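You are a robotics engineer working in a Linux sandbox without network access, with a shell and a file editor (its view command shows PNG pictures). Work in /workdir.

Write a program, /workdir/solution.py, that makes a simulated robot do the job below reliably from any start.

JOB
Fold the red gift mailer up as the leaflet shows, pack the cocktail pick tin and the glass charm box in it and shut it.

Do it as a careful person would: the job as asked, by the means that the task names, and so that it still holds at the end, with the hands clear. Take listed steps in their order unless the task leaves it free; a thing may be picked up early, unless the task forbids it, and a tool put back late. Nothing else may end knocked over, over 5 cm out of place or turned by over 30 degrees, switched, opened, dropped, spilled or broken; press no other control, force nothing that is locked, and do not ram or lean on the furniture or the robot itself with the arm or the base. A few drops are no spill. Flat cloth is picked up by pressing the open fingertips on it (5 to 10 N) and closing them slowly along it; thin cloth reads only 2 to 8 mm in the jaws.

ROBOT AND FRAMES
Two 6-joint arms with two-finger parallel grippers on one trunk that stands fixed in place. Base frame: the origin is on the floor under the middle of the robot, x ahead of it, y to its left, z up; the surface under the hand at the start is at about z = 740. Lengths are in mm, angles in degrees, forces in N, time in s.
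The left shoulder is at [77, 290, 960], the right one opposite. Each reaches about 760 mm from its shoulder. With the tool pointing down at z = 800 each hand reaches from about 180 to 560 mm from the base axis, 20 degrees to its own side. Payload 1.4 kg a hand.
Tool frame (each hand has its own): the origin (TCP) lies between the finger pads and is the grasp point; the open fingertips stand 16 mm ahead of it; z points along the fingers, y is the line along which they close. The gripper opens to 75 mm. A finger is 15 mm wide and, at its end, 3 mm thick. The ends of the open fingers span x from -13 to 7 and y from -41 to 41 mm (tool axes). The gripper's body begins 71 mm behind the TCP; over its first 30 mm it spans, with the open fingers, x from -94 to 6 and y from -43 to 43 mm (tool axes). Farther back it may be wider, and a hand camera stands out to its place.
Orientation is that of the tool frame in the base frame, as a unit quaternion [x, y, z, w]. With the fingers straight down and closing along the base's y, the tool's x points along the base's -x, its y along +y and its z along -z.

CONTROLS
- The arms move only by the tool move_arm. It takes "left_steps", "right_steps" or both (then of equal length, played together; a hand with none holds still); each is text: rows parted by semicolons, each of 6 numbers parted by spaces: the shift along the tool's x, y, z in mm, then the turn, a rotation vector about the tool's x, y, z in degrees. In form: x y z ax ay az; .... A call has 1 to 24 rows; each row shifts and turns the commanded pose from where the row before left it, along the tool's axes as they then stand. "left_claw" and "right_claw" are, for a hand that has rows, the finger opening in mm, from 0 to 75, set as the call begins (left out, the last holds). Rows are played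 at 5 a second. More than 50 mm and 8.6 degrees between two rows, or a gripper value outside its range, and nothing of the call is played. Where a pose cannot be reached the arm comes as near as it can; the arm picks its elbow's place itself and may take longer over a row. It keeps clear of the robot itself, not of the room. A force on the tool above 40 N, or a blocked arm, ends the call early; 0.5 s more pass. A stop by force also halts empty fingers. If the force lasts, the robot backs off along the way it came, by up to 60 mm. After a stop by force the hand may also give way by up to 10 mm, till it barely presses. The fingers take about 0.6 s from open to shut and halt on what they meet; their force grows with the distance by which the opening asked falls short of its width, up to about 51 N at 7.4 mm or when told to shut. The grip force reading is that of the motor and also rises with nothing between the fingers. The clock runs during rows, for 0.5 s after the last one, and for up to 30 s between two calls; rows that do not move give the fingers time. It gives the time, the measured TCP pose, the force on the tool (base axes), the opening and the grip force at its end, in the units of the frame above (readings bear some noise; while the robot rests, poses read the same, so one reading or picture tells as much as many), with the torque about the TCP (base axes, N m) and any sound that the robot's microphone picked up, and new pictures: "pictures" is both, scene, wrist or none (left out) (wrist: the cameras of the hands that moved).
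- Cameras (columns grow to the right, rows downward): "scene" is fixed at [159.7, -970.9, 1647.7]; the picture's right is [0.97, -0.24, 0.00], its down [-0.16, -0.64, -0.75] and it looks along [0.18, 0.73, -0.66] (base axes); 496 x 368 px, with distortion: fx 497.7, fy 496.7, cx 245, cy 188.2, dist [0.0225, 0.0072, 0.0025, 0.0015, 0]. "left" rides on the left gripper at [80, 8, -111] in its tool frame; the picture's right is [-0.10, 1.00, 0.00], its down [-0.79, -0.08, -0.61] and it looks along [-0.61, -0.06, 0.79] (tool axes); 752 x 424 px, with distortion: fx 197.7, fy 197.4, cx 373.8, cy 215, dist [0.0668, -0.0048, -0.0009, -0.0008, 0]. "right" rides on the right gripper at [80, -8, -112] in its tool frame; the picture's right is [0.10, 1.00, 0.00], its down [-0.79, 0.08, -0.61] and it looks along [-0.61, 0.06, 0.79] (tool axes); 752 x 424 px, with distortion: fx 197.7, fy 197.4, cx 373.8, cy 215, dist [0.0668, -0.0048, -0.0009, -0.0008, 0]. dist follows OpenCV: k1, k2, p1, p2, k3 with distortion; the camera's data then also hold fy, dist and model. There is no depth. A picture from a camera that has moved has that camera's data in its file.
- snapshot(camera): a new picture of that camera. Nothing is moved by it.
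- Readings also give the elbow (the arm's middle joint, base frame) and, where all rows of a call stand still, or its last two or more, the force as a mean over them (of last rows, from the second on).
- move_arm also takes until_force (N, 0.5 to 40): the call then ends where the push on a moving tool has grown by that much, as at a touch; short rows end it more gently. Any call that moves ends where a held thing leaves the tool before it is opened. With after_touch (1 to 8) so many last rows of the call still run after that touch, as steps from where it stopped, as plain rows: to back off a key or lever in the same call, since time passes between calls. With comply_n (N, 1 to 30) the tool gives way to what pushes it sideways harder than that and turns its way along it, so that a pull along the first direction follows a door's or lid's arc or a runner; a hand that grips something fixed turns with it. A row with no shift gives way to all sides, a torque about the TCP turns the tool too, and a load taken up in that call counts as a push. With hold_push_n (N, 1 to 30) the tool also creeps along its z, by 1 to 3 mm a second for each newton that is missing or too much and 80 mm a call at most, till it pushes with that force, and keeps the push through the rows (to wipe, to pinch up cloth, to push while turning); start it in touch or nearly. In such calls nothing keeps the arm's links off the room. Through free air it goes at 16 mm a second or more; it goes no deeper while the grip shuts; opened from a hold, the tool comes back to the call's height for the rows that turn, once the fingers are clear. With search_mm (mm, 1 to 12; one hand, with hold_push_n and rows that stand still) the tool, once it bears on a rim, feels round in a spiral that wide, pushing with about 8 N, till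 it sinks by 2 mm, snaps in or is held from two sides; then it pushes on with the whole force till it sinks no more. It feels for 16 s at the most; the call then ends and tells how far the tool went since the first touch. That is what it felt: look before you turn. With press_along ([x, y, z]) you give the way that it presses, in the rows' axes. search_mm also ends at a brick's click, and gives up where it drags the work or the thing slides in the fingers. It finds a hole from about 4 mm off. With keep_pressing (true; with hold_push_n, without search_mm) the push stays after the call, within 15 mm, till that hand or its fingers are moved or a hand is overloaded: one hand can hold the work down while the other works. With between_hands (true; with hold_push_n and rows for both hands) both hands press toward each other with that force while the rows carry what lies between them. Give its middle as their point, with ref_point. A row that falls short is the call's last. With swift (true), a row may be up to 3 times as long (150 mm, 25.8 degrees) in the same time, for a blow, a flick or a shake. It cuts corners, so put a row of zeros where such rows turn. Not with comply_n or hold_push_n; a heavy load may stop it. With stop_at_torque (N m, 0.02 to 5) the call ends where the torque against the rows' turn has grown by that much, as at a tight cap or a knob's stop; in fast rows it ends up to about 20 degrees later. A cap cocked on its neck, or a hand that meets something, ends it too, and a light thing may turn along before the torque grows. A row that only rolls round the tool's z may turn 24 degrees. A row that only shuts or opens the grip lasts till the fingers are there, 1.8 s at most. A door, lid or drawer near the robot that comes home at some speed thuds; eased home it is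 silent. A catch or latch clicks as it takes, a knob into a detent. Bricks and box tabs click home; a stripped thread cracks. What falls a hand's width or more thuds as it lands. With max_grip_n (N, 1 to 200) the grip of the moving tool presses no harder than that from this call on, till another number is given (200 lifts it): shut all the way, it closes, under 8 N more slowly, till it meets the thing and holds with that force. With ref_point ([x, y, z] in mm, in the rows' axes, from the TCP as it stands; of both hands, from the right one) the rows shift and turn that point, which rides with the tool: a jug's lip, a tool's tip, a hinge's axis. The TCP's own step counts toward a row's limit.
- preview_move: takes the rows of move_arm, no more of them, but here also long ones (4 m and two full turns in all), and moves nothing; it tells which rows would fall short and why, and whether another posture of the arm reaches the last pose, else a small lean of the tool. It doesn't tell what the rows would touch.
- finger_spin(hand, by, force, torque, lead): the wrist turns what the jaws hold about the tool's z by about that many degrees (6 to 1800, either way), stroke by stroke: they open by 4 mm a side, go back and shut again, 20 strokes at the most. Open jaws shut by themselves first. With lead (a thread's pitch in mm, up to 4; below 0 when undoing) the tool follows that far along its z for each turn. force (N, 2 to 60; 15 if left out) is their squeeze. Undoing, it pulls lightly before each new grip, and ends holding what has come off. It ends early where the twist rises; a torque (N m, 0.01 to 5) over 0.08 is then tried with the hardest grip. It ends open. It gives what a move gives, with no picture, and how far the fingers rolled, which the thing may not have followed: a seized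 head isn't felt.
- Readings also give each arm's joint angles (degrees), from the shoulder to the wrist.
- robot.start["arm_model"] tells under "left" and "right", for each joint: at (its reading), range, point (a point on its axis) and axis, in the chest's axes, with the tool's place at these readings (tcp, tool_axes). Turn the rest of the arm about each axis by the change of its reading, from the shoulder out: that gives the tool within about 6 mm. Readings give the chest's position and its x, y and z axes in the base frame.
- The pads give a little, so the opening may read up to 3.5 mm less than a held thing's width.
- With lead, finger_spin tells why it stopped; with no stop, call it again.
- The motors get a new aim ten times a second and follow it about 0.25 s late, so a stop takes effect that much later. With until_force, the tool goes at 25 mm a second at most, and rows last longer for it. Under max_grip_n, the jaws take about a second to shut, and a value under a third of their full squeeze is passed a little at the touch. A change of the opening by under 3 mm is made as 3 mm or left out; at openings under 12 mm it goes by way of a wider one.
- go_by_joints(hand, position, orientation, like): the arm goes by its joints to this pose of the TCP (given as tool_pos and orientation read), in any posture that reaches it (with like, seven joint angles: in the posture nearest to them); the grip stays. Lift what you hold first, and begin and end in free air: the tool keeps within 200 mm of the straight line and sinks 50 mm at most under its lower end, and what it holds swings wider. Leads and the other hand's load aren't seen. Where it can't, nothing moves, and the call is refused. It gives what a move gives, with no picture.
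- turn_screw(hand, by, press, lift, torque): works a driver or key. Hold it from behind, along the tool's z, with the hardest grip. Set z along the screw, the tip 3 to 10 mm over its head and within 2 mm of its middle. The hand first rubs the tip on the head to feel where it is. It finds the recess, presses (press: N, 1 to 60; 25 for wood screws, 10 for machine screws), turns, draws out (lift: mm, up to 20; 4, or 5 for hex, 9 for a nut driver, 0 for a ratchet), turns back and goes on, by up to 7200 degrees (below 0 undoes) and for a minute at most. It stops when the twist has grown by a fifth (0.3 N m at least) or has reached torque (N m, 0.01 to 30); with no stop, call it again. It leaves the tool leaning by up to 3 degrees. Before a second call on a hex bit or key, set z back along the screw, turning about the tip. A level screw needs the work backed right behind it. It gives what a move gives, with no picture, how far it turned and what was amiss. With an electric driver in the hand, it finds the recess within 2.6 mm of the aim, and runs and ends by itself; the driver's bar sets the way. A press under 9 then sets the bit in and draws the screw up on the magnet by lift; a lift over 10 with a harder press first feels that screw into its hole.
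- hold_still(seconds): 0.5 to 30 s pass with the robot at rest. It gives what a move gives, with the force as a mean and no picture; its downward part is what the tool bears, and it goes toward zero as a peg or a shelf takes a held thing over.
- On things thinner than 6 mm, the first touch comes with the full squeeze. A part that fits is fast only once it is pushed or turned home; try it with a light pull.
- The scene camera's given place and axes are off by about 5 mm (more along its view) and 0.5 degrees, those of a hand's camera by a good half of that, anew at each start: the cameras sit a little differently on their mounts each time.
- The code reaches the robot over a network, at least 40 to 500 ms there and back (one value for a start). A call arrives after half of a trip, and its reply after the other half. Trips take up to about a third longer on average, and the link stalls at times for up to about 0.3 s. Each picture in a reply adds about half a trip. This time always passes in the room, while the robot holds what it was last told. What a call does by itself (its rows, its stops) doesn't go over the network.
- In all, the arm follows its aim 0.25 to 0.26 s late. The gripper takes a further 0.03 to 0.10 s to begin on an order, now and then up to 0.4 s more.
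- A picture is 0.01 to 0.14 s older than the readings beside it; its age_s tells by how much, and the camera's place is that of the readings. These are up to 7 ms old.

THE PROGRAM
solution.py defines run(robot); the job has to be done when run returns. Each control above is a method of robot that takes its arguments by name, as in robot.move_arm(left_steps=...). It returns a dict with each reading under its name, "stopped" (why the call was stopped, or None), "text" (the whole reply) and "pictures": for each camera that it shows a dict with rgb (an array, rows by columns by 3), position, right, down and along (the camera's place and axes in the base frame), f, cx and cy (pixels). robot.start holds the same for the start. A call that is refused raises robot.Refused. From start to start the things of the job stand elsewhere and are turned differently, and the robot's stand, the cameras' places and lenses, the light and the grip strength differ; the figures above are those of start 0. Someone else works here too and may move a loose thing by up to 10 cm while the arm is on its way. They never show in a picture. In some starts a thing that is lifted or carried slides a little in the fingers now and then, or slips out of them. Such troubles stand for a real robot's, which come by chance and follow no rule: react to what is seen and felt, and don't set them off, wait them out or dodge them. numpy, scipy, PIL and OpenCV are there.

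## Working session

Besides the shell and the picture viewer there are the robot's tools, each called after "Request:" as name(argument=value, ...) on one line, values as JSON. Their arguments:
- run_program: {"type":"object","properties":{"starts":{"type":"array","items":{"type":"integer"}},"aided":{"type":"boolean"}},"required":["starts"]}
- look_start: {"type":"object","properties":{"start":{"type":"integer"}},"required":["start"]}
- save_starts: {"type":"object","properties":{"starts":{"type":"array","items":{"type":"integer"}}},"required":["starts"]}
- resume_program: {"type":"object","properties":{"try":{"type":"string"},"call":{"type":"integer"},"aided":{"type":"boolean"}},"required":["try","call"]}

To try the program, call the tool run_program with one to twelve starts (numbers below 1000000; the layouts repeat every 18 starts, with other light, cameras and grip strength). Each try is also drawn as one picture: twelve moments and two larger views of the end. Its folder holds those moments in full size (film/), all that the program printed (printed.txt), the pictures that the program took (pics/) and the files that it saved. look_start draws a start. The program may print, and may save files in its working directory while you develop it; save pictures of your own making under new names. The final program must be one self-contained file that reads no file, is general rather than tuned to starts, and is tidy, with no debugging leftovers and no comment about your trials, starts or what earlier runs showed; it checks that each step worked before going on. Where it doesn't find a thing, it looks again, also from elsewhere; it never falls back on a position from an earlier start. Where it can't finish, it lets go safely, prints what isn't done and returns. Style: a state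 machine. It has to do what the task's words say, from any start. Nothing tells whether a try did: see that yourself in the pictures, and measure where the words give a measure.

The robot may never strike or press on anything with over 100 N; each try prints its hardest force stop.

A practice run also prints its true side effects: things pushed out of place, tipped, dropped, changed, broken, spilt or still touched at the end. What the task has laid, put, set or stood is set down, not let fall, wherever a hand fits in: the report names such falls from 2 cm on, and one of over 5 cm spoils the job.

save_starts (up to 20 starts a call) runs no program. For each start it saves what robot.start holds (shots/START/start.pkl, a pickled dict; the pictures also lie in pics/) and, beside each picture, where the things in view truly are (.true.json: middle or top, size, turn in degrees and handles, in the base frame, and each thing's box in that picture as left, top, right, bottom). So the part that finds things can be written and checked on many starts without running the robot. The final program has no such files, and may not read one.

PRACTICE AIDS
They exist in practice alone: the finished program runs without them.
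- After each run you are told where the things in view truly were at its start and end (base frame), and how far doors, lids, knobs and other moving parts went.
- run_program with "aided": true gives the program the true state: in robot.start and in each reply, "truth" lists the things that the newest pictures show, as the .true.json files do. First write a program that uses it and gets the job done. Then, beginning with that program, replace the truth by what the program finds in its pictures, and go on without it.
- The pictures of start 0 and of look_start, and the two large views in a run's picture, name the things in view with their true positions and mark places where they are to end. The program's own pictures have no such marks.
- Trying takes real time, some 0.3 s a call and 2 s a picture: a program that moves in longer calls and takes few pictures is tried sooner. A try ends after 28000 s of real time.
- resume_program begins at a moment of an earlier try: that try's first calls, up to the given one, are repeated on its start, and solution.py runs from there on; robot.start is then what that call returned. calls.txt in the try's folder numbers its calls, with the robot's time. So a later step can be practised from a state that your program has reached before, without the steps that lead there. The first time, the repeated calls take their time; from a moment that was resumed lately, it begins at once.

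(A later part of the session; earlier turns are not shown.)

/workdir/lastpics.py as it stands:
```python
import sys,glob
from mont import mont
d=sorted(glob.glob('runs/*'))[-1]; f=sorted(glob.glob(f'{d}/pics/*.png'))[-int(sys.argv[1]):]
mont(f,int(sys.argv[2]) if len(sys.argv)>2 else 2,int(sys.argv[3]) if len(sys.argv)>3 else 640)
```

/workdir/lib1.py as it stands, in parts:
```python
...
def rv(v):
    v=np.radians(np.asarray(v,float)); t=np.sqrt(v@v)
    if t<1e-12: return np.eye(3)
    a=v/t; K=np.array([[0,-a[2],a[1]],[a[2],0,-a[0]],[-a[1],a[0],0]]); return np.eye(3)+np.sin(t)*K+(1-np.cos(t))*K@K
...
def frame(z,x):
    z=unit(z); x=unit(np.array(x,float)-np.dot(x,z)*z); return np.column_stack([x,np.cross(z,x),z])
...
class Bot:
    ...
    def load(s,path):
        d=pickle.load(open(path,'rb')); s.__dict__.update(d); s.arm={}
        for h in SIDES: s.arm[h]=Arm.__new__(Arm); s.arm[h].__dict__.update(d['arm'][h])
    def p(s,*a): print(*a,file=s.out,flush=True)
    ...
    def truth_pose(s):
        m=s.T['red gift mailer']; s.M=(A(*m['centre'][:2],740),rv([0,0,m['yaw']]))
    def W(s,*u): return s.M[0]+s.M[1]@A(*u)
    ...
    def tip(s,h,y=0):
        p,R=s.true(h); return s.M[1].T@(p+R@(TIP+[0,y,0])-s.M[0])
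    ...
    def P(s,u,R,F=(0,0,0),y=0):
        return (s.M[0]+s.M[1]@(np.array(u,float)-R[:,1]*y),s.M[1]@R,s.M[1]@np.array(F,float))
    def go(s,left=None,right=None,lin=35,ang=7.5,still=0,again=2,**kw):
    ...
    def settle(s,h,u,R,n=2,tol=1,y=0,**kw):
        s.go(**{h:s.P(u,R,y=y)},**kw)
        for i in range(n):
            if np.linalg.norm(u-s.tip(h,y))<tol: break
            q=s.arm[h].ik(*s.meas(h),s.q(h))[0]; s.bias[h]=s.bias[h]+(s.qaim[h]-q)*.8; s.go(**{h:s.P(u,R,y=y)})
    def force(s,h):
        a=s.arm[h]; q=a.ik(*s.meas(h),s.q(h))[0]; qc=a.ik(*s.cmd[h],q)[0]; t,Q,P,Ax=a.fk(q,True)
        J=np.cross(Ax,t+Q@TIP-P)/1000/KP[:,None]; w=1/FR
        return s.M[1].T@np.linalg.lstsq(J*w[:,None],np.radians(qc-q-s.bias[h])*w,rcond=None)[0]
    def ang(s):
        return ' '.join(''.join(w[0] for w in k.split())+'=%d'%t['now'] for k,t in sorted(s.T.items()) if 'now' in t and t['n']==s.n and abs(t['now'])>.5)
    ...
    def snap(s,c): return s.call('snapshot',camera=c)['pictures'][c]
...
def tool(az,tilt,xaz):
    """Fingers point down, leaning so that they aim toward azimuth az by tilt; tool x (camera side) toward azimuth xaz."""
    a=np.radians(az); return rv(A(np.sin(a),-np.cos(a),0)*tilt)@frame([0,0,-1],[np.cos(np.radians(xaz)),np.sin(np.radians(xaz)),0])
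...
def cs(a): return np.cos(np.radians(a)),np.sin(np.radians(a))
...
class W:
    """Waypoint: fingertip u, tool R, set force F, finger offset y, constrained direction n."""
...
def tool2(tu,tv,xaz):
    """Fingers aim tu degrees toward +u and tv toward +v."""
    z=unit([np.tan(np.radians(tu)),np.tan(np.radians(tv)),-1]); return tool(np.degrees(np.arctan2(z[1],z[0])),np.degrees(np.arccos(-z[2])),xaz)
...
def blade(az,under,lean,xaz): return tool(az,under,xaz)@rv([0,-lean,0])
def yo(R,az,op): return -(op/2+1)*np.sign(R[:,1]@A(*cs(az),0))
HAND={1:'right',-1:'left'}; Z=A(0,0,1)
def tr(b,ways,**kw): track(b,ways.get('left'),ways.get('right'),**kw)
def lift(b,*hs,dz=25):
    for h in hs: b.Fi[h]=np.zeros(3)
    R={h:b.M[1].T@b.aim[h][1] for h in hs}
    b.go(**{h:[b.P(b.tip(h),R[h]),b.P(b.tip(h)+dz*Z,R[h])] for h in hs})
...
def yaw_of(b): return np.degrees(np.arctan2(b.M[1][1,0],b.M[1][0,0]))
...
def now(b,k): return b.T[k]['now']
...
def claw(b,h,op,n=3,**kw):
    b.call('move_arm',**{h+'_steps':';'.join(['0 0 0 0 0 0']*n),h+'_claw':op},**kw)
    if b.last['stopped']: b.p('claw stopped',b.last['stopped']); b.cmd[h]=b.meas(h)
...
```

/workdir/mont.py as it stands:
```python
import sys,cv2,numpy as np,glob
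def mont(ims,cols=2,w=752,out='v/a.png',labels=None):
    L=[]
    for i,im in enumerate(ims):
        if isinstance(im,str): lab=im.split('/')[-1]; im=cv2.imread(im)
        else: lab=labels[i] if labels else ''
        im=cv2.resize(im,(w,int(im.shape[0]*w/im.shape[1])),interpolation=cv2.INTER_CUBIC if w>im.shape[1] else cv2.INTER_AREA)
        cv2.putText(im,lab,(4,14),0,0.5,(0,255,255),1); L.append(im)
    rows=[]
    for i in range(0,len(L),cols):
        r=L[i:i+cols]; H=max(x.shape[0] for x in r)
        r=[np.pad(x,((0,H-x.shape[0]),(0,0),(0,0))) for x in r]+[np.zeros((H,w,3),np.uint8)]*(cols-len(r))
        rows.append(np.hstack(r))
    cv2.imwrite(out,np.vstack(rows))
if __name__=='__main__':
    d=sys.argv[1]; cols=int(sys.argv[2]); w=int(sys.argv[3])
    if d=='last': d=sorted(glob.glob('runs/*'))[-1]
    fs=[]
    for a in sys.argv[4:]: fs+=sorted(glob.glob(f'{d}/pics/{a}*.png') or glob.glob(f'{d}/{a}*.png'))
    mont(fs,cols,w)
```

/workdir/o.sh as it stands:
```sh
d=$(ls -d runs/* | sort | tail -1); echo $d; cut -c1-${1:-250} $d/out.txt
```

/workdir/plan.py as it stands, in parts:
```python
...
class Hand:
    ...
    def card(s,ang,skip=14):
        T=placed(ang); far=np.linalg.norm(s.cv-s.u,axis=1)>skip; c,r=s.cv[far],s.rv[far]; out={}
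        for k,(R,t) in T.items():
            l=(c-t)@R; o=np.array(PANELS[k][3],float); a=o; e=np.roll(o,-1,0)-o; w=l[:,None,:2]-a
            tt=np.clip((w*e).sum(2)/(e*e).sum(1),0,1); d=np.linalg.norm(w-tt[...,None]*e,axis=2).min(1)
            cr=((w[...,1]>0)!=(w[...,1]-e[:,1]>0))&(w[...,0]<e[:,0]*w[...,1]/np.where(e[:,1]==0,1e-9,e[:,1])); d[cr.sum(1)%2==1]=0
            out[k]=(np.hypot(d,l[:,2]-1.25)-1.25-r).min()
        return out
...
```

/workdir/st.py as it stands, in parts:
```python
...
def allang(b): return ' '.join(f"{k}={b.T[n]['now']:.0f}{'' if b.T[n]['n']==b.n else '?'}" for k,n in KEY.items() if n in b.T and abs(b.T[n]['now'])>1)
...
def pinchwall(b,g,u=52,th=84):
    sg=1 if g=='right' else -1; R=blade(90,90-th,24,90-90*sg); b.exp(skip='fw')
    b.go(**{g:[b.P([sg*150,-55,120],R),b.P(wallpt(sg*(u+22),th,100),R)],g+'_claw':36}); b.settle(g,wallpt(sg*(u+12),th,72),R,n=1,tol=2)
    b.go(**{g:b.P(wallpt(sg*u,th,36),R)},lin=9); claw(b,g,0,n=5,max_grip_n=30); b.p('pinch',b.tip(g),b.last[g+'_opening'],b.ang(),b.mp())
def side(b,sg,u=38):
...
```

```bash
cd /workdir; sh o.sh
```

```text
runs/063_start10
287 rolled [81.   8.6 14.2] 28.9 0.7 84.1 89.9 90.0 70.7 tab (65.6 4.5) M(0 1 2 y0 t0) []
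288 lock [90.6  8.  13.9] 8.6 59.4 84.0 90.0 77.6 102.8 tab (87.1 2.3) M(0 1 2 y0 t0) []
calls 288
289 grip 10 [90.6  8.  13.8] 9.0 12.7 84.0 90.0 77.7 102.6 tab (87.0 2.3) M(0 1 2 y0 t0) []
290 grip 3 [90.5  8.  13.7] 9.4 7.1 84.0 90.0 77.7 102.6 tab (87.0 2.3) M(0 1 2 y0 t0) []
291 push 6 [89.5  9.  13.7] 9.4 7.0 84.0 89.8 77.8 102.5 tab (87.0 2.3) M(0 1 1 y0 t0) []
   >> ['heard: click, click']
292 push 12 [88.5  7.7  8.6] 9.4 4.9 87.0 90.0 80.6 99.7 tab (86.9 2.0) M(0 1 1 y0 t0) ['heard: click, click']
294 lean 35 [90.   8.2  8.6] 9.4 4.5 87.7 90.3 80.6 99.7 tab (86.9 1.9) M(0 1 1 y0 t0) []
295 lean 40 [89.5  8.9 10.8] 9.4 4.9 87.8 90.0 80.6 99.7 tab (86.9 2.0) M(0 1 2 y0 t1) []
296 palm [87.2  8.9 14.7] 9.4 4.6 87.9 89.6 83.5 96.9 tab (87.0 1.7) M(0 1 5 y0 t3) []
297 palm [86.   6.8 13.2] 9.4 4.9 87.9 89.6 83.7 96.6 tab (86.9 1.6) M(0 1 5 y0 t3) []
298 open [85.4  4.9 12.5] 12.5 0.3 88.0 90.4 86.3 93.0 tab (85.7 1.2) M(0 1 4 y0 t3) []
299 open [84.7  4.9 12.5] 15.2 0.0 88.0 89.6 87.0 92.3 tab (85.7 1.3) M(0 0 4 y0 t2) []
300 open [83.2  4.  12.3] 18.3 0.2 88.0 89.6 87.2 92.2 tab (85.8 1.2) M(0 0 4 y0 t2) []
301 open [79.3  2.3 12.1] 30.0 0.1 88.0 89.5 87.4 91.9 tab (85.7 1.2) M(0 0 4 y0 t2) []
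302 eased [80.8  0.8 14.2] 30.4 0.7 88.1 89.6 87.5 91.9 tab (85.8 1.2) M(0 0 3 y0 t2) []
rest bw=88 fw=90 lbe=80 lfe=86 low=0 rbe=89 rfe=89 riw=92 rlw=0 row=89 rwt=87 M(0 0 3 y0 t1)
calls 304
```

```bash
cd /workdir; cat >> st.py <<'E'
def snd(b): return [l for l in b.last['text'].split('\n') if l.startswith('heard')]
def fa(b,sg):
    s='right' if sg>0 else 'left'; a=[now(b,k) for k in ('back wall',s+' outer wall',s+' wall top',s+' inner wall')]; o,t,i=a[1:]; P=A(93.3,1.25)+63*A(*cs(o))+6.8*A(*cs(o+t))+63.4*A(*cs(o+t+i))
    return ' '.join('%.1f'%x for x in a)+' tab (%.1f %.1f)'%tuple(P)
def roll(b,sg):
    h,g=HAND[sg],HAND[-sg]; k='lr'[sg>0]; az=90+90*sg; U=A(sg,0,0); R=lambda un,le=24:blade(az,un,le,270); b.Fi[h]=np.zeros(3)
    def pr(t): b.p(b.n,t,b.tip(h),b.last[h+'_opening'],b.last[h+'_finger_force'],fa(b,sg),b.mp())
    for ps,r,un,op,f in ((110,39,30,66,2),(130,38,28,66,2),(150,38,25,66,2),(170,38,22,66,2),(190,39,19,62,2),(205,42,16,54,2),(220,45,13,46,2),(235,48,9,38,2),(250,50,5,29,2)):
        c,s=cs(ps); n=s*U-c*Z; p=A(sg*np.interp(ps,[90,200],[92,87.5]),0,66)+r*(c*U+s*Z)+3*n; Ra=R(un); y=-yo(Ra,az,op); b.exp(**{k+'wt':min(90,ps-90),k+'iw':max(0,ps-180)})
        tr(b,{h:W(p,Ra,A(0,0,-f*n[2]) if ps>180 else -f*n,y)},keep=True,cap=4,gain=.6,lin=6,still=1,**{h+'_claw':op}); pr('roll %d'%ps)
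    b.go(**{h:b.P([sg*89,0,17],R(0)),h+'_claw':0},lin=3,still=6,max_grip_n=200); pr('lock')
    claw(b,h,0,n=4,max_grip_n=3); pr('eased')
    for F in (6,10,14,18):
        b.go(**{h:b.P(b.tip(h),R(0),-F*Z)},still=2); pr('push %d'%F)
        if b.tip(h)[2]<8 or snd(b): break
    b.go(**{h:b.P(b.tip(h),R(0))})
    claw(b,h,30,max_grip_n=200); b.go(**{h:[b.P([sg*90,-20,80],R(0)),b.P([sg*150,-30,110],R(0))]},lin=12); b.snap(h); b.p('rest',b.ang(),b.mp())
def letwall(b,g):
    sg=1 if g=='right' else -1; R=b.M[1].T@b.aim[g][1]; p=b.tip(g); b.go(**{g:b.P(p,R)}); claw(b,g,24,max_grip_n=200)
    b.go(**{g:[b.P(p+[sg*15,0,45],R),b.P([sg*150,-55,120],R)]},lin=15)
E
cat > e38.py <<'E'
def go38(b):
    letwall(b,'left'); b.snap('scene'); b.truth_pose(); side(b,-1); roll(b,-1); letwall(b,'right'); b.snap('scene'); b.p(allang(b),b.mp())
@guard
def run(b):
    b.load('/workdir/runs/063_start10/s1.pkl'); b.snap('scene'); b.truth_pose()
    go38(b); b.p('calls',b.n)
E
cat lib1.py st.py e38.py > solution.py; tail -1 runs/063_start10/calls.txt
```

```text
302 564.3 s snapshot
```

Request:
resume_program(try="runs/063_start10", call=302, aided=true)

```text
start 10: the program ran to its end; ended at 633 s after 47 calls; force stops 0; side effects: none; picture: runs/064_start10/film.png
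truly, at the start (base frame, mm): red gift mailer middle [364.0, 6.0, 741.0], turned -83.0 degrees; cocktail pick tin middle [413.0, 258.0, 749.0], turned -40.0 degrees; red gift mailer inside top [368.0, 6.0, 743.0], turned -83.0 degrees; glass charm box middle [423.0, -311.0, 750.0], turned -116.0 degrees; red gift mailer left wall top middle [344.0, 165.0, 741.0], turned to 0.0 degrees (shut 90.0, open 0.0); red gift mailer left inner wall middle [340.0, 199.0, 741.0], turned to 0.0 degrees (shut 90.0, open 0.0); red gift mailer right front ear middle [293.0, -119.0, 741.0], turned to -0.0 degrees (shut 90.0, open 0.0); red gift mailer left outer wall middle [349.0, 130.0, 741.0], turned to -0.0 degrees (shut 90.0, open 0.0); red gift mailer right outer wall middle [380.0, -118.0, 741.0], turned to -0.0 degrees (shut 90.0, open 0.0); red gift mailer right wall top middle [384.0, -153.0, 741.0], turned to 0.0 degrees (shut 90.0, open 0.0); red gift mailer right inner wall middle [389.0, -187.0, 741.0], turned to 0.0 degrees (shut 90.0, open 0.0); red gift mailer left back ear middle [436.0, 131.0, 741.0], turned to 0.0 degrees (shut 90.0, open 0.0); red gift mailer left front ear middle [264.0, 109.0, 741.0], turned to -0.0 degrees (shut 90.0, open 0.0); red gift mailer front wall middle [277.0, -5.0, 741.0], turned to 0.0 degrees (shut 90.0, open 0.0); red gift mailer right back ear middle [465.0, -97.0, 741.0], turned to 0.0 degrees (shut 90.0, open 0.0); red gift mailer left lid wing middle [525.0, 132.0, 741.0], turned to 0.0 degrees (shut 90.0, open 0.0)
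truly, at the end (base frame, mm): red gift mailer middle [412.0, -7.0, 741.0], turned -89.0 degrees; cocktail pick tin middle [421.0, 268.0, 749.0], turned -21.0 degrees; red gift mailer inside top [416.0, -7.0, 743.0], turned -89.0 degrees; glass charm box middle [423.0, -311.0, 750.0], turned -116.0 degrees; red gift mailer left inner wall middle [411.0, 100.0, 814.0], turned to 40.7 degrees (shut 90.0, open 0.0); red gift mailer left wall top middle [410.0, 127.0, 793.0], turned to 54.7 degrees (shut 90.0, open 0.0); red gift mailer right wall top middle [414.0, -97.0, 805.0], turned to 87.1 degrees (shut 90.0, open 0.0); red gift mailer left lid wing middle [467.0, 99.0, 860.0], turned to 3.5 degrees (shut 90.0, open 0.0); red gift mailer right lid wing middle [472.0, -111.0, 860.0], turned to 0.6 degrees (shut 90.0, open 0.0); red gift mailer left outer wall middle [411.0, 107.0, 766.0], turned to 49.7 degrees (shut 90.0, open 0.0); red gift mailer left front ear middle [380.0, 84.0, 771.0], turned to 87.1 degrees (shut 90.0, open 0.0); red gift mailer right outer wall middle [414.0, -100.0, 773.0], turned to 89.6 degrees (shut 90.0, open 0.0); red gift mailer right inner wall middle [414.0, -93.0, 774.0], turned to 92.3 degrees (shut 90.0, open 0.0); red gift mailer left back ear middle [444.0, 86.0, 773.0], turned to 84.8 degrees (shut 90.0, open 0.0); red gift mailer right back ear middle [446.0, -96.0, 773.0], turned to 89.5 degrees (shut 90.0, open 0.0); red gift mailer front wall middle [356.0, -7.0, 773.0], turned to 90.7 degrees (shut 90.0, open 0.0)
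truly, parts that move: red gift mailer left wall top turns from 90 (shut) to 0 (open) degrees: 0 at the start, -0.3 to 98 on the way, 54.7 at the end; red gift mailer left inner wall turns from 90 (shut) to 0 (open) degrees: 0 at the start, 0 to 72.2 on the way, 40.7 at the end; red gift mailer right front ear turns from 90 (shut) to 0 (open) degrees: -0 at the start, -0 to 90 on the way, 89.5 at the end; red gift mailer left outer wall turns from 90 (shut) to 0 (open) degrees: -0 at the start, -0 to 90.4 on the way, 49.7 at the end; red gift mailer right outer wall turns from 90 (shut) to 0 (open) degrees: -0 at the start, -0 to 90.4 on the way, 89.6 at the end; red gift mailer right wall top turns from 90 (shut) to 0 (open) degrees: 0 at the start, 0 to 90 on the way, 87.1 at the end; red gift mailer right inner wall turns from 90 (shut) to 0 (open) degrees: 0 at the start, 0 to 102.8 on the way, 92.3 at the end; red gift mailer left back ear turns from 90 (shut) to 0 (open) degrees: 0 at the start, 0 to 90.1 on the way, 84.8 at the end
```

```bash
cd /workdir; sh o.sh
```

```text
runs/064_start10
pinch [ 53.4 -60.4  34.7] 2.3 bw=88 fw=89 l=4 rbe=89 rfe=89 riw=92 rlw=0 row=89 rwt=87 M(0 2 7 y0 t5)
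lifted [ 58.3 -51.   72.6] bw=88 fw=89 l=4 rbe=89 rfe=89 riw=92 rlw=0 row=89 rwt=87 M(4 5 35 y0 t5)
under [-212.4  -26.4    5.8] bw=88 fw=89 lfe=86 rbe=89 rfe=89 riw=92 rlw=0 row=89 rwt=87 M(4 5 35 y0 t5)
down [ 57.6 -58.   34.4] bw=88 fw=91 lbe=80 lfe=86 liw=3 llw=4 low=7 lwt=4 l=4 rlw=0 row=89 rwt=87 M(7 1 2 y-1 t0)
324 ow 15 bw=88 fw=91 lbe=80 lfe=86 liw=8 llw=4 low=9 lwt=8 l=4 rlw=0 row=89 rwt=87 M(0 0 2 y0 t0)
325 ow 30 bw=88 fw=91 lbe=80 lfe=86 liw=11 llw=4 low=20 lwt=12 l=4 rlw=0 row=89 rwt=87 M(0 1 2 y0 t0)
326 ow 50 bw=88 fw=91 lbe=84 lfe=87 liw=7 llw=4 low=43 lwt=8 l=4 rlw=0 row=89 rwt=87 M(0 1 1 y0 t0)
327 ow 70 bw=88 fw=91 lbe=86 lfe=88 liw=7 llw=4 low=61 lwt=8 l=4 rlw=0 row=89 rwt=87 M(0 1 1 y0 t0)
328 ow 90 bw=88 fw=90 lbe=86 lfe=87 liw=10 llw=6 low=59 lwt=10 l=2 rlw=0 row=89 rwt=87 M(6 6 1 y-4 t0)
calls 328
329 roll 110 [-147.3   21.9   83.8] 64.7 0.0 87.7 57.3 12.7 12.5 tab (137.9 123.5) M(18 9 1 y-6 t0)
330 roll 130 [-88.7  -4.2  83.7] 65.5 0.0 87.7 90.4 18.5 13.0 tab (57.2 124.5) M(18 7 2 y-5 t0)
331 roll 150 [-78.4  -4.5  76.9] 65.5 0.0 87.8 90.4 37.4 13.0 tab (39.6 109.7) M(18 7 2 y-5 t0)
332 roll 170 [-71.3  -4.6  65.6] 65.9 0.4 87.8 90.4 59.7 13.0 tab (26.3 86.1) M(18 7 1 y-5 t0)
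333 roll 190 [-75.6  -4.2  51.1] 62.0 0.6 87.8 84.7 93.6 11.2 tab (29.8 53.7) M(18 7 1 y-4 t0)
334 roll 205 [-71.3  -1.6  48.2] 53.8 0.6 87.9 85.0 87.2 28.2 tab (32.6 42.8) M(18 7 1 y-4 t0)
335 roll 220 [-69.3   2.3  35.6] 46.0 0.7 87.9 87.9 89.2 48.7 tab (44.6 19.1) M(18 7 1 y-4 t0)
336 roll 235 [-72.9   3.8  26.9] 38.2 0.6 87.9 89.0 98.0 57.6 tab (60.5 6.1) M(18 7 2 y-4 t0)
337 roll 250 [-71.7   4.3  24.9] 29.2 1.0 87.9 89.1 98.0 63.0 tab (66.0 3.8) M(18 7 2 y-4 t0)
338 lock [-69.    2.2  24.6] 21.1 58.8 88.0 89.1 94.8 67.4 tab (67.2 3.7) M(16 7 1 y-4 t0)
339 eased [-70.6   3.3  25. ] 21.8 7.0 88.0 89.1 93.9 68.5 tab (67.4 3.8) M(16 7 1 y-4 t0)
340 push 6 [-67.5   3.1  25.8] 22.6 6.4 88.0 89.1 93.8 68.7 tab (67.5 3.7) M(16 7 1 y-4 t0)
341 push 10 [-66.7   3.5  26.1] 22.6 7.1 88.0 89.1 93.7 68.8 tab (67.5 3.8) M(16 7 1 y-4 t0)
342 push 14 [-66.1   3.6  23.1] 24.2 6.9 88.0 89.3 92.9 69.6 tab (67.5 3.8) M(16 7 1 y-4 t0)
343 push 18 [-64.6   2.4  14.6] 26.9 7.9 88.0 89.2 92.1 70.9 tab (68.0 3.7) M(16 7 1 y-4 t0)
rest bw=88 fw=90 lfe=87 liw=40 llw=3 low=50 lwt=54 rbe=89 riw=92 rlw=0 row=89 rwt=87 M(16 6 2 y-4 t0)
fw=91 bw=88? l=3? lfe=87 lbe=85 low=50 lwt=55 liw=41 llw=4 rfe=90? rbe=90 row=90 rwt=87 riw=92 M(13 1 1 y0 t0)
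calls 351
```

```bash
cd /workdir; cat >> st.py <<'E'
def lidback(b,sg):
    h=HAND[sg]; R=tool2(-45*sg,0,-90+70*sg); b.exp(skip='rlw llw l')
    b.go(**{h:[b.P([sg*200,0,130],R),b.P([sg*120,25,125],R)],h+'_claw':0})
    b.go(**{h:b.P([sg*120,72,125],R)},lin=10); b.p('back',b.ang(),b.mp())
    b.go(**{h:[b.P([sg*120,35,125],R),b.P([sg*200,0,130],R)]},lin=20); b.p('rest',b.ang(),b.mp())
def side(b,sg,back=True):
    h,g=HAND[sg],HAND[-sg]; k='lr'[sg>0]; az=90+90*sg; U=A(sg,0,0); C=A(sg*93.3,0,1.25); R=lambda un,le:blade(az,un,le,270); RG=lambda un:blade(90,un,24,90+90*sg)
    pinchwall(b,g,th=88); p0=b.tip(g)
    if back: b.go(**{g:b.P(p0,RG(0),-8*Z)}); lidback(b,sg); b.go(**{g:b.P(p0,RG(0))})
    b.exp(skip=f'{k}iw {k}wt {k}ow fw'); b.go(**{h:[b.P([sg*215,-20,110],R(30,10)),b.P([sg*245,-25,30],R(45,10))],h+'_claw':0})
    b.go(**{g:b.P(p0+[0,9,38],RG(-4))},lin=8); b.p('lifted',b.tip(g),b.ang(),b.mp())
    b.settle(h,A(sg*240,-25,10),R(45,10),n=1,tol=2); b.go(**{h:b.P([sg*210,-25,8],R(45,10))},lin=8); b.p('under',b.tip(h),b.ang(),b.mp())
    pg=A(p0[0],-56.5,p0[2])
    b.go(**{g:b.P(pg,RG(0),-3*Z),h:b.P([sg*207,-22,16],R(45,10))},lin=6); p=b.tip(g); b.go(**{g:b.P([pg[0],pg[1],p[2]],RG(0),-16*Z)}); b.p('down',b.tip(g),b.ang(),b.mp())
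    b.snap('scene'); b.truth_pose()
    for a,op in ((15,0),(30,0),(50,20),(70,44),(90,66)):
        b.exp(**{k+'ow':a}); c,s=cs(a); Ra=R(np.interp(a,[30,90],[45,30]),np.interp(a,[30,80],[10,24]))
        b.go(**{h:b.P(C+np.interp(a,[15,90],[114,104])*(c*U+s*Z)+3*(s*U-c*Z)+A(0,np.interp(a,[0,50],[-22,0]),0),Ra,1.2*(c*Z-s*U),-yo(Ra,az,op)),h+'_claw':op},lin=12); b.p(b.n,'ow',a,b.ang(),b.mp())
E
sed -i 's/(205,42,16,54,2),(220,45,13,46,2),(235,48,9,38,2),(250,50,5,29,2)/(205,42,16,54,2),(220,46,13,46,2),(235,51,9,38,2),(250,55,5,29,2)/; s/b.P(\[sg\*89,0,17\],R(0))/b.P([sg*89,0,13],R(2))/' st.py
cat lib1.py st.py e38.py > solution.py
```

```text
(no output)
```

Request:
resume_program(try="runs/063_start10", call=302, aided=true)

```text
start 10: the program ran to its end; ended at 642 s after 51 calls; force stops 0; side effects: none; picture: runs/065_start10/film.png
truly, at the start (base frame, mm): red gift mailer middle [364.0, 6.0, 741.0], turned -83.0 degrees; cocktail pick tin middle [413.0, 258.0, 749.0], turned -40.0 degrees; red gift mailer inside top [368.0, 6.0, 743.0], turned -83.0 degrees; glass charm box middle [423.0, -311.0, 750.0], turned -116.0 degrees; red gift mailer left wall top middle [344.0, 165.0, 741.0], turned to 0.0 degrees (shut 90.0, open 0.0); red gift mailer left inner wall middle [340.0, 199.0, 741.0], turned to 0.0 degrees (shut 90.0, open 0.0); red gift mailer right front ear middle [293.0, -119.0, 741.0], turned to -0.0 degrees (shut 90.0, open 0.0); red gift mailer left outer wall middle [349.0, 130.0, 741.0], turned to -0.0 degrees (shut 90.0, open 0.0); red gift mailer right outer wall middle [380.0, -118.0, 741.0], turned to -0.0 degrees (shut 90.0, open 0.0); red gift mailer right wall top middle [384.0, -153.0, 741.0],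 turned to 0.0 degrees (shut 90.0, open 0.0); red gift mailer right inner wall middle [389.0, -187.0, 741.0], turned to 0.0 degrees (shut 90.0, open 0.0); red gift mailer left back ear middle [436.0, 131.0, 741.0], turned to 0.0 degrees (shut 90.0, open 0.0); red gift mailer left front ear middle [264.0, 109.0, 741.0], turned to -0.0 degrees (shut 90.0, open 0.0); red gift mailer front wall middle [277.0, -5.0, 741.0], turned to 0.0 degrees (shut 90.0, open 0.0); red gift mailer right back ear middle [465.0, -97.0, 741.0], turned to 0.0 degrees (shut 90.0, open 0.0); red gift mailer left lid wing middle [525.0, 132.0, 741.0], turned to 0.0 degrees (shut 90.0, open 0.0)
truly, at the end (base frame, mm): red gift mailer middle [412.0, 11.0, 741.0], turned -90.0 degrees; cocktail pick tin middle [423.0, 274.0, 749.0], turned -23.0 degrees; red gift mailer inside top [416.0, 11.0, 743.0], turned -90.0 degrees; glass charm box middle [423.0, -311.0, 750.0], turned -116.0 degrees; red gift mailer left wall top middle [411.0, 101.0, 805.0], turned to 78.3 degrees (shut 90.0, open 0.0); red gift mailer right wall top middle [412.0, -79.0, 805.0], turned to 87.1 degrees (shut 90.0, open 0.0); red gift mailer left lid wing middle [472.0, 117.0, 860.0], turned to -1.4 degrees (shut 90.0, open 0.0); red gift mailer left front ear middle [380.0, 101.0, 771.0], turned to 89.5 degrees (shut 90.0, open 0.0); red gift mailer left outer wall middle [411.0, 105.0, 773.0], turned to 89.7 degrees (shut 90.0, open 0.0); red gift mailer left inner wall middle [411.0, 98.0, 775.0], turned to 100.9 degrees (shut 90.0, open 0.0); red gift mailer right lid wing middle [473.0, -94.0, 860.0], turned to 0.6 degrees (shut 90.0, open 0.0); red gift mailer right outer wall middle [412.0, -82.0, 773.0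], turned to 89.6 degrees (shut 90.0, open 0.0); red gift mailer right inner wall middle [412.0, -75.0, 774.0], turned to 92.2 degrees (shut 90.0, open 0.0); red gift mailer left back ear middle [443.0, 102.0, 773.0], turned to 89.5 degrees (shut 90.0, open 0.0); red gift mailer right back ear middle [445.0, -79.0, 773.0], turned to 89.5 degrees (shut 90.0, open 0.0); red gift mailer front wall middle [356.0, 11.0, 773.0], turned to 91.1 degrees (shut 90.0, open 0.0)
truly, parts that move: red gift mailer left wall top turns from 90 (shut) to 0 (open) degrees: 0 at the start, -0.3 to 98.1 on the way, 78.3 at the end; red gift mailer left inner wall turns from 90 (shut) to 0 (open) degrees: 0 at the start, 0 to 106.9 on the way, 100.9 at the end; red gift mailer right front ear turns from 90 (shut) to 0 (open) degrees: -0 at the start, -0 to -0 on the way, -0 at the end; red gift mailer left outer wall turns from 90 (shut) to 0 (open) degrees: -0 at the start, -0.3 to 90.4 on the way, 89.7 at the end; red gift mailer right outer wall turns from 90 (shut) to 0 (open) degrees: -0 at the start, -0 to 89.6 on the way, 89.6 at the end; red gift mailer right wall top turns from 90 (shut) to 0 (open) degrees: 0 at the start, 0 to 87.2 on the way, 87.1 at the end; red gift mailer right inner wall turns from 90 (shut) to 0 (open) degrees: 0 at the start, 0 to 92.2 on the way, 92.2 at the end; red gift mailer left back ear turns from 90 (shut) to 0 (open) degrees: 0 at the start, 0 to 90 on the way, 89.5 at the end
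```

```bash
cd /workdir; sh o.sh 200
```

```text
runs/065_start10
pinch [ 51.7 -61.7  32.6] 2.3 bw=88 fw=90 lbe=80 lfe=86 llw=4 l=4 rbe=89 riw=92 rlw=0 row=89 rwt=87 M(0 -2 2 y0 t1)
back bw=85 fw=90 lbe=80 lfe=86 llw=-8 l=-4 rbe=89 riw=92 rlw=0 row=89 rwt=87 tf=0 M(0 -2 1 y0 t0)
rest bw=87 fw=90 lfe=86 llw=-1 rbe=89 riw=92 rlw=0 row=89 rwt=87 M(0 -2 1 y0 t0)
lifted [ 51.  -51.9  67. ] bw=87 fw=90 lfe=86 rbe=89 riw=92 rlw=0 row=89 rwt=87 M(-3 3 31 y0 t4)
under [-212.5  -22.9    6.2] bw=87 fw=90 lfe=86 rbe=89 riw=92 rlw=0 row=89 rwt=87 M(0 3 31 y-1 t5)
down [ 51.5 -58.4  31.2] bw=88 fw=91 lbe=80 lfe=86 liw=4 low=9 lwt=5 rbe=89 riw=92 rlw=0 row=89 rwt=87 M(2 2 1 y-1 t0)
328 ow 15 bw=88 fw=91 lbe=80 lfe=86 liw=7 low=11 lwt=8 rbe=89 riw=92 rlw=0 row=89 rwt=87 M(0 0 1 y0 t0)
329 ow 30 bw=88 fw=91 lbe=80 lfe=86 liw=9 llw=-1 low=23 lwt=10 rbe=89 riw=92 row=89 rwt=87 M(0 0 2 y0 t0)
330 ow 50 bw=88 fw=91 lbe=84 lfe=87 liw=7 llw=-1 low=45 lwt=8 rbe=89 riw=92 row=89 rwt=87 M(0 0 2 y0 t0)
331 ow 70 bw=88 fw=91 lbe=87 lfe=88 liw=6 llw=-1 low=68 lwt=7 rbe=89 riw=92 row=89 rwt=87 M(0 0 1 y0 t0)
332 ow 90 bw=88 fw=91 lbe=89 lfe=89 liw=6 llw=-1 low=87 lwt=6 rbe=89 riw=92 row=89 rwt=87 M(0 0 1 y0 t0)
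333 roll 110 [-104.2    2.2   88.4] 65.5 0.1 88.0 90.4 15.1 12.8 tab (61.0 126.6) M(0 0 1 y0 t0)
334 roll 130 [-93.6   2.3  82.8] 65.9 0.0 88.0 90.4 31.2 13.2 tab (44.6 115.0) M(0 0 1 y0 t0)
335 roll 150 [-86.4   2.4  75.4] 65.9 0.1 88.0 90.4 46.7 13.2 tab (32.8 100.3) M(0 0 1 y0 t0)
336 roll 170 [-82.6   2.   63.4] 65.9 0.3 88.0 90.3 66.7 12.7 tab (24.3 78.2) M(0 0 1 y0 t0)
337 roll 190 [-82.4   0.6  49.3] 62.0 0.6 88.0 89.2 93.3 10.9 tab (25.7 49.3) M(0 0 1 y0 t0)
338 roll 205 [-76.3  -1.   43.7] 53.8 0.3 88.0 88.6 98.1 15.8 tab (29.5 39.2) M(0 0 1 y0 t0)
339 roll 220 [-72.8  -1.5  33.4] 46.0 0.7 88.0 88.7 98.1 30.6 tab (37.6 24.9) M(0 0 1 y0 t0)
340 roll 235 [-76.4  -2.   23.3] 39.4 0.1 88.0 88.8 98.0 47.2 tab (50.6 12.1) M(0 0 1 y0 t0)
341 roll 250 [-80.9  -2.   14.2] 27.3 0.5 88.0 89.1 98.1 62.7 tab (65.8 3.9) M(0 0 1 y-1 t0)
342 lock [-89.3  -2.7  13.9] 8.6 35.6 87.6 89.9 73.3 106.9 tab (87.0 2.8) M(0 1 1 y-1 t0)
343 eased [-89.3  -2.7  13.9] 8.6 35.7 87.6 89.9 73.3 106.9 tab (87.0 2.8) M(0 1 1 y-1 t0)
344 push 6 [-89.1  -2.   14.2] 8.6 35.2 87.7 90.2 74.3 105.9 tab (87.0 2.7) M(0 1 1 y-1 t0)
345 push 10 [-88.6  -1.5  14.5] 8.6 35.4 87.7 90.3 74.5 105.7 tab (87.0 2.6) M(0 1 1 y-1 t0)
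346 push 14 [-88.1  -0.8  14.7] 8.6 35.3 87.7 90.3 74.6 105.6 tab (87.0 2.6) M(0 1 1 y-1 t0)
347 push 18 [-88.   -0.7  14.9] 8.6 35.6 87.7 90.3 75.0 105.2 tab (86.9 2.6) M(0 1 1 y-1 t0)
rest bw=87 fw=91 lbe=89 lfe=89 liw=101 llw=-1 low=89 lwt=78 rbe=89 riw=92 row=89 rwt=87 M(0 1 2 y-1 t0)
fw=91 bw=88? lfe=90 lbe=90 low=90 lwt=78 liw=101 llw=-1 rfe=90? rbe=90 row=90 rwt=87 riw=92 M(0 1 1 y-1 t0)
calls 355
```

```bash
cd /workdir; cat > t14.py <<'E'
exec(open('plan.py').read())
base=dict(fw=90,bw=88,lfe=90,rfe=90,lbe=90,rbe=90,low=90,row=90,lwt=90,rwt=90,liw=90,riw=90)
print('flap pinch-roll, right hand')
for xs in (1,-1):
  for lam in (0,30,45,60,75,90):
    o=[]
    for a in (0,30,60,90,110,130,150):
        Q=rv([a,0,0]); z=A(-cs(lam)[1],0,-cs(lam)[0]); R=Q@frame(z,xs*A(cs(lam)[0],0,-cs(lam)[1])); u=A(55,58.7,174)+Q@A(0,0,32)
        x=Hand('right',u,R,X=400); c=x.card(dict(base,tf=a)); c.pop('tf'); k=min(c,key=c.get)
        o.append(f'{a}:J{x.j}={x.jm:.0f} p{x.plate:.0f} {k}{c[k]:.0f}')
    print(xs,lam,' | '.join(o))
print('wing pinch-roll, right hand; lam 0 = from above')
for xs in (1,-1):
  for lam in (0,30,45,60,75,90):
    o=[]
    for a in (0,30,60,90,110,130,150):
        Q=rv([0,0,-a]); z=A(-cs(lam)[1],0,-cs(lam)[0]); R=Q@frame(z,xs*A(cs(lam)[0],0,-cs(lam)[1])); u=A(82.3,58.7,130)+Q@A(32,0,0)
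        x=Hand('right',u,R,X=400); c=x.card(dict(base,rlw=a,tf=0)); c.pop('rlw'); k=min(c,key=c.get)
        o.append(f'{a}:J{x.j}={x.jm:.0f} p{x.plate:.0f} {k}{c[k]:.0f}')
    print(xs,lam,' | '.join(o))
E
python3 t14.py
```

```text
flap pinch-roll, right hand
1 0 0:J4=-50 p289 l28 | 30:J4=42 p235 l42 | 60:J5=44 p152 l43 | 90:J4=-0 p9 l43 | 110:J4=-45 p11 fw24 | 130:J5=-56 p100 fw-22 | 150:J5=-71 p130 base-31
1 30 0:J4=21 p298 l41 | 30:J6=57 p236 l43 | 60:J3=33 p141 l45 | 90:J4=-15 p2 l45 | 110:J4=-47 p-2 fw19 | 130:J4=-59 p55 fw-21 | 150:J4=-123 p113 rfe-32
1 45 0:J4=35 p291 l38 | 30:J6=54 p236 l40 | 60:J3=28 p130 l41 | 90:J4=-18 p10 l42 | 110:J4=-46 p8 fw18 | 130:J4=-58 p52 row-9 | 150:J4=-123 p122 row-13
1 60 0:J5=31 p283 l35 | 30:J5=40 p231 l36 | 60:J3=27 p123 l38 | 90:J4=-16 p30 l38 | 110:J4=-41 p30 row20 | 130:J5=-50 p139 row-8 | 150:J5=-45 p177 row-8
1 75 0:J5=17 p274 l30 | 30:J5=22 p207 l32 | 60:J5=27 p123 l33 | 90:J4=-10 p63 l34 | 110:J5=-32 p143 rlw29 | 130:J5=-30 p153 row5 | 150:J5=-27 p184 rwt-2
1 90 0:J5=7 p204 l26 | 30:J5=8 p166 l28 | 60:J4=8 p128 l29 | 90:J4=-2 p105 rlw28 | 110:J4=-27 p164 rlw17 | 130:J4=-27 p169 rlw6 | 150:J4=-30 p194 rlw-4
-1 0 0:J4=1 p302 l40 | 30:J6=-3 p235 l42 | 60:J6=3 p152 l43 | 90:J4=-14 p2 l43 | 110:J4=-56 p0 row23 | 130:J4=-70 p59 row-21 | 150:J4=-71 p108 row-27
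-1 30 0:J6=9 p275 l33 | 30:J6=10 p236 l34 | 60:J6=16 p132 l36 | 90:J4=-17 p25 l36 | 110:J4=-47 p26 row29 | 130:J4=-62 p67 row1 | 150:J4=-67 p126 base-10
-1 45 0:J6=11 p264 l28 | 30:J6=13 p231 l30 | 60:J6=19 p132 l32 | 90:J4=-12 p56 rlw28 | 110:J4=-38 p58 rlw20 | 130:J4=-54 p89 row-0 | 150:J4=-63 p143 base-12
-1 60 0:J6=10 p257 l22 | 30:J6=13 p217 l24 | 60:J6=19 p144 rlw16 | 90:J4=-4 p96 rlw9 | 110:J4=-27 p98 rlw5 | 130:J4=-43 p121 rlw1 | 150:J4=-55 p157 rlw-3
-1 75 0:J6=-1 p250 rlw3 | 30:J6=6 p204 rlw4 | 60:J6=17 p165 rlw-0 | 90:J4=4 p132 rlw2 | 110:J4=-13 p140 rlw2 | 130:J4=-27 p155 rlw-2 | 150:J4=-39 p174 rlw-4
-1 90 0:J6=-62 p177 rlw-3 | 30:J6=-32 p184 rlw-4 | 60:J6=-2 p189 rlw-1 | 90:J5=7 p165 rlw-1 | 110:J5=7 p172 rlw-0 | 130:J5=7 p190 rlw-4 | 150:J5=7 p187 rlw-4
wing pinch-roll, right hand; lam 0 = from above
1 0 0:J4=16 p269 tf-5 | 30:J4=15 p261 tf-5 | 60:J4=15 p227 tf-5 | 90:J4=15 p213 tf-4 | 110:J4=16 p215 tf-8 | 130:J4=16 p229 tf-4 | 150:J4=17 p253 l-3
1 30 0:J4=36 p266 tf8 | 30:J4=57 p213 tf9 | 60:J4=65 p150 tf8 | 90:J4=58 p128 tf-2 | 110:J4=46 p132 tf-4 | 130:J4=30 p157 tf-4 | 150:J4=10 p199 tf-5
1 45 0:J4=44 p263 l28 | 30:J3=57 p198 l29 | 60:J3=47 p125 l31 | 90:J3=55 p98 tf25 | 110:J5=49 p104 tf16 | 130:J4=33 p133 tf7 | 150:J4=-0 p181 tf-2
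1 60 0:J5=29 p258 l32 | 30:J3=42 p186 l34 | 60:J3=31 p121 l35 | 90:J3=41 p93 l35 | 110:J5=34 p99 l32 | 130:J6=27 p128 l24 | 150:J4=-19 p177 tf8
1 75 0:J5=13 p255 l36 | 30:J3=31 p126 l38 | 60:J3=19 p73 l39 | 90:J3=29 p76 l39 | 110:J5=20 p108 l35 | 130:J6=12 p135 fw8 | 150:J4=-50 p164 fw-3
1 90 0:J5=-2 p178 l40 | 30:J4=-9 p74 l41 | 60:J4=-21 p11 l42 | 90:J4=-11 p3 fw29 | 110:J4=2 p18 fw18 | 130:J5=-9 p52 fw-10 | 150:J4=-50 p129 fw-11
-1 0 0:J6=8 p269 tf14 | 30:J6=-25 p215 tf15 | 60:J6=-60 p187 l28 | 90:J6=-96 p187 tf27 | 110:J6=-5 p184 tf15 | 130:J6=16 p193 tf-1 | 150:J4=16 p215 tf-7
-1 30 0:J6=19 p256 l34 | 30:J6=-20 p182 l36 | 60:J6=-60 p139 l37 | 90:J6=-100 p138 l37 | 110:J6=3 p133 l34 | 130:J6=27 p147 l26 | 150:J4=7 p180 tf5
-1 45 0:J6=23 p254 l38 | 30:J6=-22 p176 l39 | 60:J6=-60 p120 l40 | 90:J6=-99 p108 l41 | 110:J6=4 p117 l38 | 130:J6=33 p140 l29 | 150:J4=-3 p174 tf15
-1 60 0:J6=26 p254 l41 | 30:J6=-28 p122 l42 | 60:J6=-61 p53 row43 | 90:J6=-92 p60 fw29 | 110:J6=1 p76 fw21 | 130:J5=28 p110 fw20 | 150:J4=-50 p145 l20
-1 75 0:J5=13 p241 l43 | 30:J6=-42 p76 l44 | 60:J6=-61 p-2 rwt26 | 90:J6=-79 p-4 fw2 | 110:J6=-14 p37 fw-0 | 130:J5=14 p94 fw-2 | 150:J4=-50 p109 low-12
-1 90 0:J4=-38 p252 l40 | 30:J6=-62 p67 l41 | 60:J6=-62 p-4 rwt15 | 90:J6=-62 p-14 riw-1 | 110:J4=-25 p61 fw-5 | 130:J4=-79 p78 low-18 | 150:J4=-50 p100 fw-31
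```

```bash
cd /workdir; cat >> st.py <<'E'
def toppress(b,sg):
    h=HAND[sg]; R=blade(90,0,5,90-90*sg); b.exp(skip='lwt rwt liw riw low row')
    b.go(**{h:b.P([sg*95,-8,95],R),h+'_claw':0}); b.settle(h,A(sg*87,-8,76),R,n=1)
    b.go(**{h:b.P([sg*87,-8,66],R,-3*Z)},lin=5)
    for F in (8,14,22):
        b.go(**{h:b.P(b.tip(h),R,-F*Z)},still=2); b.p(b.n,'top',F,b.tip(h),fa(b,sg),b.mp())
        if snd(b): break
    lift(b,h,dz=40)
def pack(b,h,name,wid,z,v=-4):
    sg=1 if h=='right' else -1; t=b.T[name]; c=b.M[1].T@(np.array(t['centre'])-b.M[0]); a=t['yaw']-yaw_of(b); a0=-90+45*sg; a=a0+(a-a0+90)%180-90
    R=tool(0,0,a); R1=tool(0,0,90-90*sg); at=lambda z:A(c[0],c[1],z)
    b.go(**{h:b.P(at(90),R),h+'_claw':75}); b.settle(h,at(30),R,n=1); b.settle(h,at(5),R,n=1,lin=10)
    claw(b,h,0,n=6,max_grip_n=12); z0=b.tip(h)[2]; b.p('grip',b.tip(h)-at(0),b.last[h+'_opening'],b.last[h+'_finger_force'])
    b.go(**{h:[b.P(at(100),R),b.P([sg*150,v,100],R1),b.P([0,v,100],R1)]},lin=25); b.p('over',b.tip(h),b.force(h),b.last[h+'_ft_force'])
    b.settle(h,A(0,v,z+z0+12),R1,n=1,lin=15); b.go(**{h:b.P([0,v,z+z0],R1,-2*Z)},lin=4,still=2); b.p('set',b.tip(h),b.T[name]['centre'],b.ang(),b.mp())
    b.go(**{h:b.P(b.tip(h),R1)}); claw(b,h,wid+12,max_grip_n=200)
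    b.go(**{h:[b.P([0,v,100],R1),b.P([sg*160,-20,120],R1)]},lin=20); b.p('out',b.T[name]['centre'],b.T[name]['yaw'],b.ang(),b.mp())
E
cat > e39.py <<'E'
def go39(b):
    toppress(b,-1); b.snap('scene'); b.truth_pose(); b.go(right=b.P([220,-40,140],tool(0,0,-45)))
    pack(b,'left','cocktail pick tin',42,2.5); b.go(left=b.P([-220,-40,140],tool(0,0,-135))); b.snap('scene'); pack(b,'right','glass charm box',52,20.5); b.snap('right'); b.snap('scene'); b.p(allang(b),b.mp())
@guard
def run(b):
    b.load('/workdir/runs/065_start10/s1.pkl'); b.snap('scene'); b.truth_pose()
    go39(b); b.p('calls',b.n)
E
cat lib1.py st.py e39.py > solution.py; tail -1 runs/065_start10/calls.txt
```

```text
353 642.0 s snapshot
```

Request:
resume_program(try="runs/065_start10", call=353, aided=true)

```text
start 10: the program ran to its end; ended at 676 s after 18 calls; force stops 0; side effects: gift box front is still touched; gift box right roll is still touched; picture: runs/066_start10/film.png
truly, at the start (base frame, mm): red gift mailer middle [364.0, 6.0, 741.0], turned -83.0 degrees; cocktail pick tin middle [413.0, 258.0, 749.0], turned -40.0 degrees; red gift mailer inside top [368.0, 6.0, 743.0], turned -83.0 degrees; glass charm box middle [423.0, -311.0, 750.0], turned -116.0 degrees; red gift mailer left wall top middle [344.0, 165.0, 741.0], turned to 0.0 degrees (shut 90.0, open 0.0); red gift mailer left inner wall middle [340.0, 199.0, 741.0], turned to 0.0 degrees (shut 90.0, open 0.0); red gift mailer right front ear middle [293.0, -119.0, 741.0], turned to -0.0 degrees (shut 90.0, open 0.0); red gift mailer left outer wall middle [349.0, 130.0, 741.0], turned to -0.0 degrees (shut 90.0, open 0.0); red gift mailer right outer wall middle [380.0, -118.0,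 741.0], turned to -0.0 degrees (shut 90.0, open 0.0); red gift mailer right wall top middle [384.0, -153.0, 741.0], turned to 0.0 degrees (shut 90.0, open 0.0); red gift mailer right inner wall middle [389.0, -187.0, 741.0], turned to 0.0 degrees (shut 90.0, open 0.0); red gift mailer left back ear middle [436.0, 131.0, 741.0], turned to 0.0 degrees (shut 90.0, open 0.0); red gift mailer left front ear middle [264.0, 109.0, 741.0], turned to -0.0 degrees (shut 90.0, open 0.0); red gift mailer front wall middle [277.0, -5.0, 741.0], turned to 0.0 degrees (shut 90.0, open 0.0); red gift mailer right back ear middle [465.0, -97.0, 741.0], turned to 0.0 degrees (shut 90.0, open 0.0); red gift mailer left lid wing middle [525.0, 132.0, 741.0], turned to 0.0 degrees (shut 90.0, open 0.0)
truly, at the end (base frame, mm): red gift mailer middle [299.0, 115.0, 808.0], turned -104.0 degrees; cocktail pick tin middle [426.0, 280.0, 749.0], turned -24.0 degrees; red gift mailer inside top [301.0, 115.0, 804.0], turned -104.0 degrees; glass charm box middle [423.0, -311.0, 750.0], turned -116.0 degrees; red gift mailer right wall top middle [339.0, 13.0, 798.0], turned to 87.1 degrees (shut 90.0, open 0.0); red gift mailer right inner wall middle [310.0, 24.0, 799.0], turned to 92.2 degrees (shut 90.0, open 0.0); red gift mailer right outer wall middle [307.0, 17.0, 798.0], turned to 89.6 degrees (shut 90.0, open 0.0); red gift mailer front wall middle [328.0, 102.0, 863.0], turned to 91.0 degrees (shut 90.0, open 0.0); red gift mailer right back ear middle [308.0, 24.0, 767.0], turned to 89.5 degrees (shut 90.0, open 0.0); red gift mailer right lid wing middle [390.0, -10.0, 743.0], turned to 4.1 degrees (shut 90.0, open 0.0); red gift mailer back wall middle [332.0, 113.0, 751.0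], turned to 89.3 degrees (shut 90.0, open 0.0); red gift mailer lid middle [416.0, 92.0, 752.0], turned to 1.6 degrees (shut 90.0, open 0.0); red gift mailer left front ear middle [349.0, 192.0, 848.0], turned to 89.5 degrees (shut 90.0, open 0.0); red gift mailer left outer wall middle [353.0, 198.0, 818.0], turned to 89.6 degrees (shut 90.0, open 0.0); red gift mailer left back ear middle [352.0, 198.0, 786.0], turned to 89.5 degrees (shut 90.0, open 0.0); red gift mailer tuck flap middle [496.0, 71.0, 754.0], turned to -0.7 degrees (shut 90.0, open 0.0)
truly, parts that move: red gift mailer left wall top turns from 90 (shut) to 0 (open) degrees: 0 at the start, -0.3 to 98.1 on the way, 79.8 at the end; red gift mailer left inner wall turns from 90 (shut) to 0 (open) degrees: 0 at the start, 0 to 106.9 on the way, 99.4 at the end; red gift mailer right front ear turns from 90 (shut) to 0 (open) degrees: -0 at the start, -0 to -0 on the way, -0 at the end; red gift mailer left outer wall turns from 90 (shut) to 0 (open) degrees: -0 at the start, -0.3 to 90.4 on the way, 89.6 at the end; red gift mailer right outer wall turns from 90 (shut) to 0 (open) degrees: -0 at the start, -0 to 89.6 on the way, 89.6 at the end; red gift mailer right wall top turns from 90 (shut) to 0 (open) degrees: 0 at the start, 0 to 87.2 on the way, 87.1 at the end; red gift mailer right inner wall turns from 90 (shut) to 0 (open) degrees: 0 at the start, 0 to 92.2 on the way, 92.2 at the end; red gift mailer left back ear turns from 90 (shut) to 0 (open) degrees: 0 at the start, 0 to 90 on the way, 89.5 at the end
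```

```bash
cd /workdir; sh o.sh 200; python3 lastpics.py 2 2 700
```

```text
runs/066_start10
   >> ['the left forearm leant on something, up to 6 N']
361 top 8 [-68.9   9.2  64. ] 87.9 89.7 78.6 100.6 tab (85.8 2.2) M(1 1 4 y0 t3)
   >> ['the left forearm leant on something, up to 9 N']
362 top 14 [-56.4  28.7  57.5] 87.9 89.7 78.7 100.5 tab (85.8 2.2) M(4 -6 10 y-2 t9)
   >> ['the left forearm leant on something, up to 10 N']
363 top 22 [-67.5   6.2  10.9] 87.2 89.7 78.8 100.5 tab (85.9 2.2) M(-18 -54 33 y-15 t34)
grip [ 1.4 -1.6 15.2] 53.8 11.5
   >> ['left hand out of reach, approached as far as the arm can: row 22 (row 22: the arm would meet the other arm; short by 7.0 mm and 0.0 degrees)']
HALT
```

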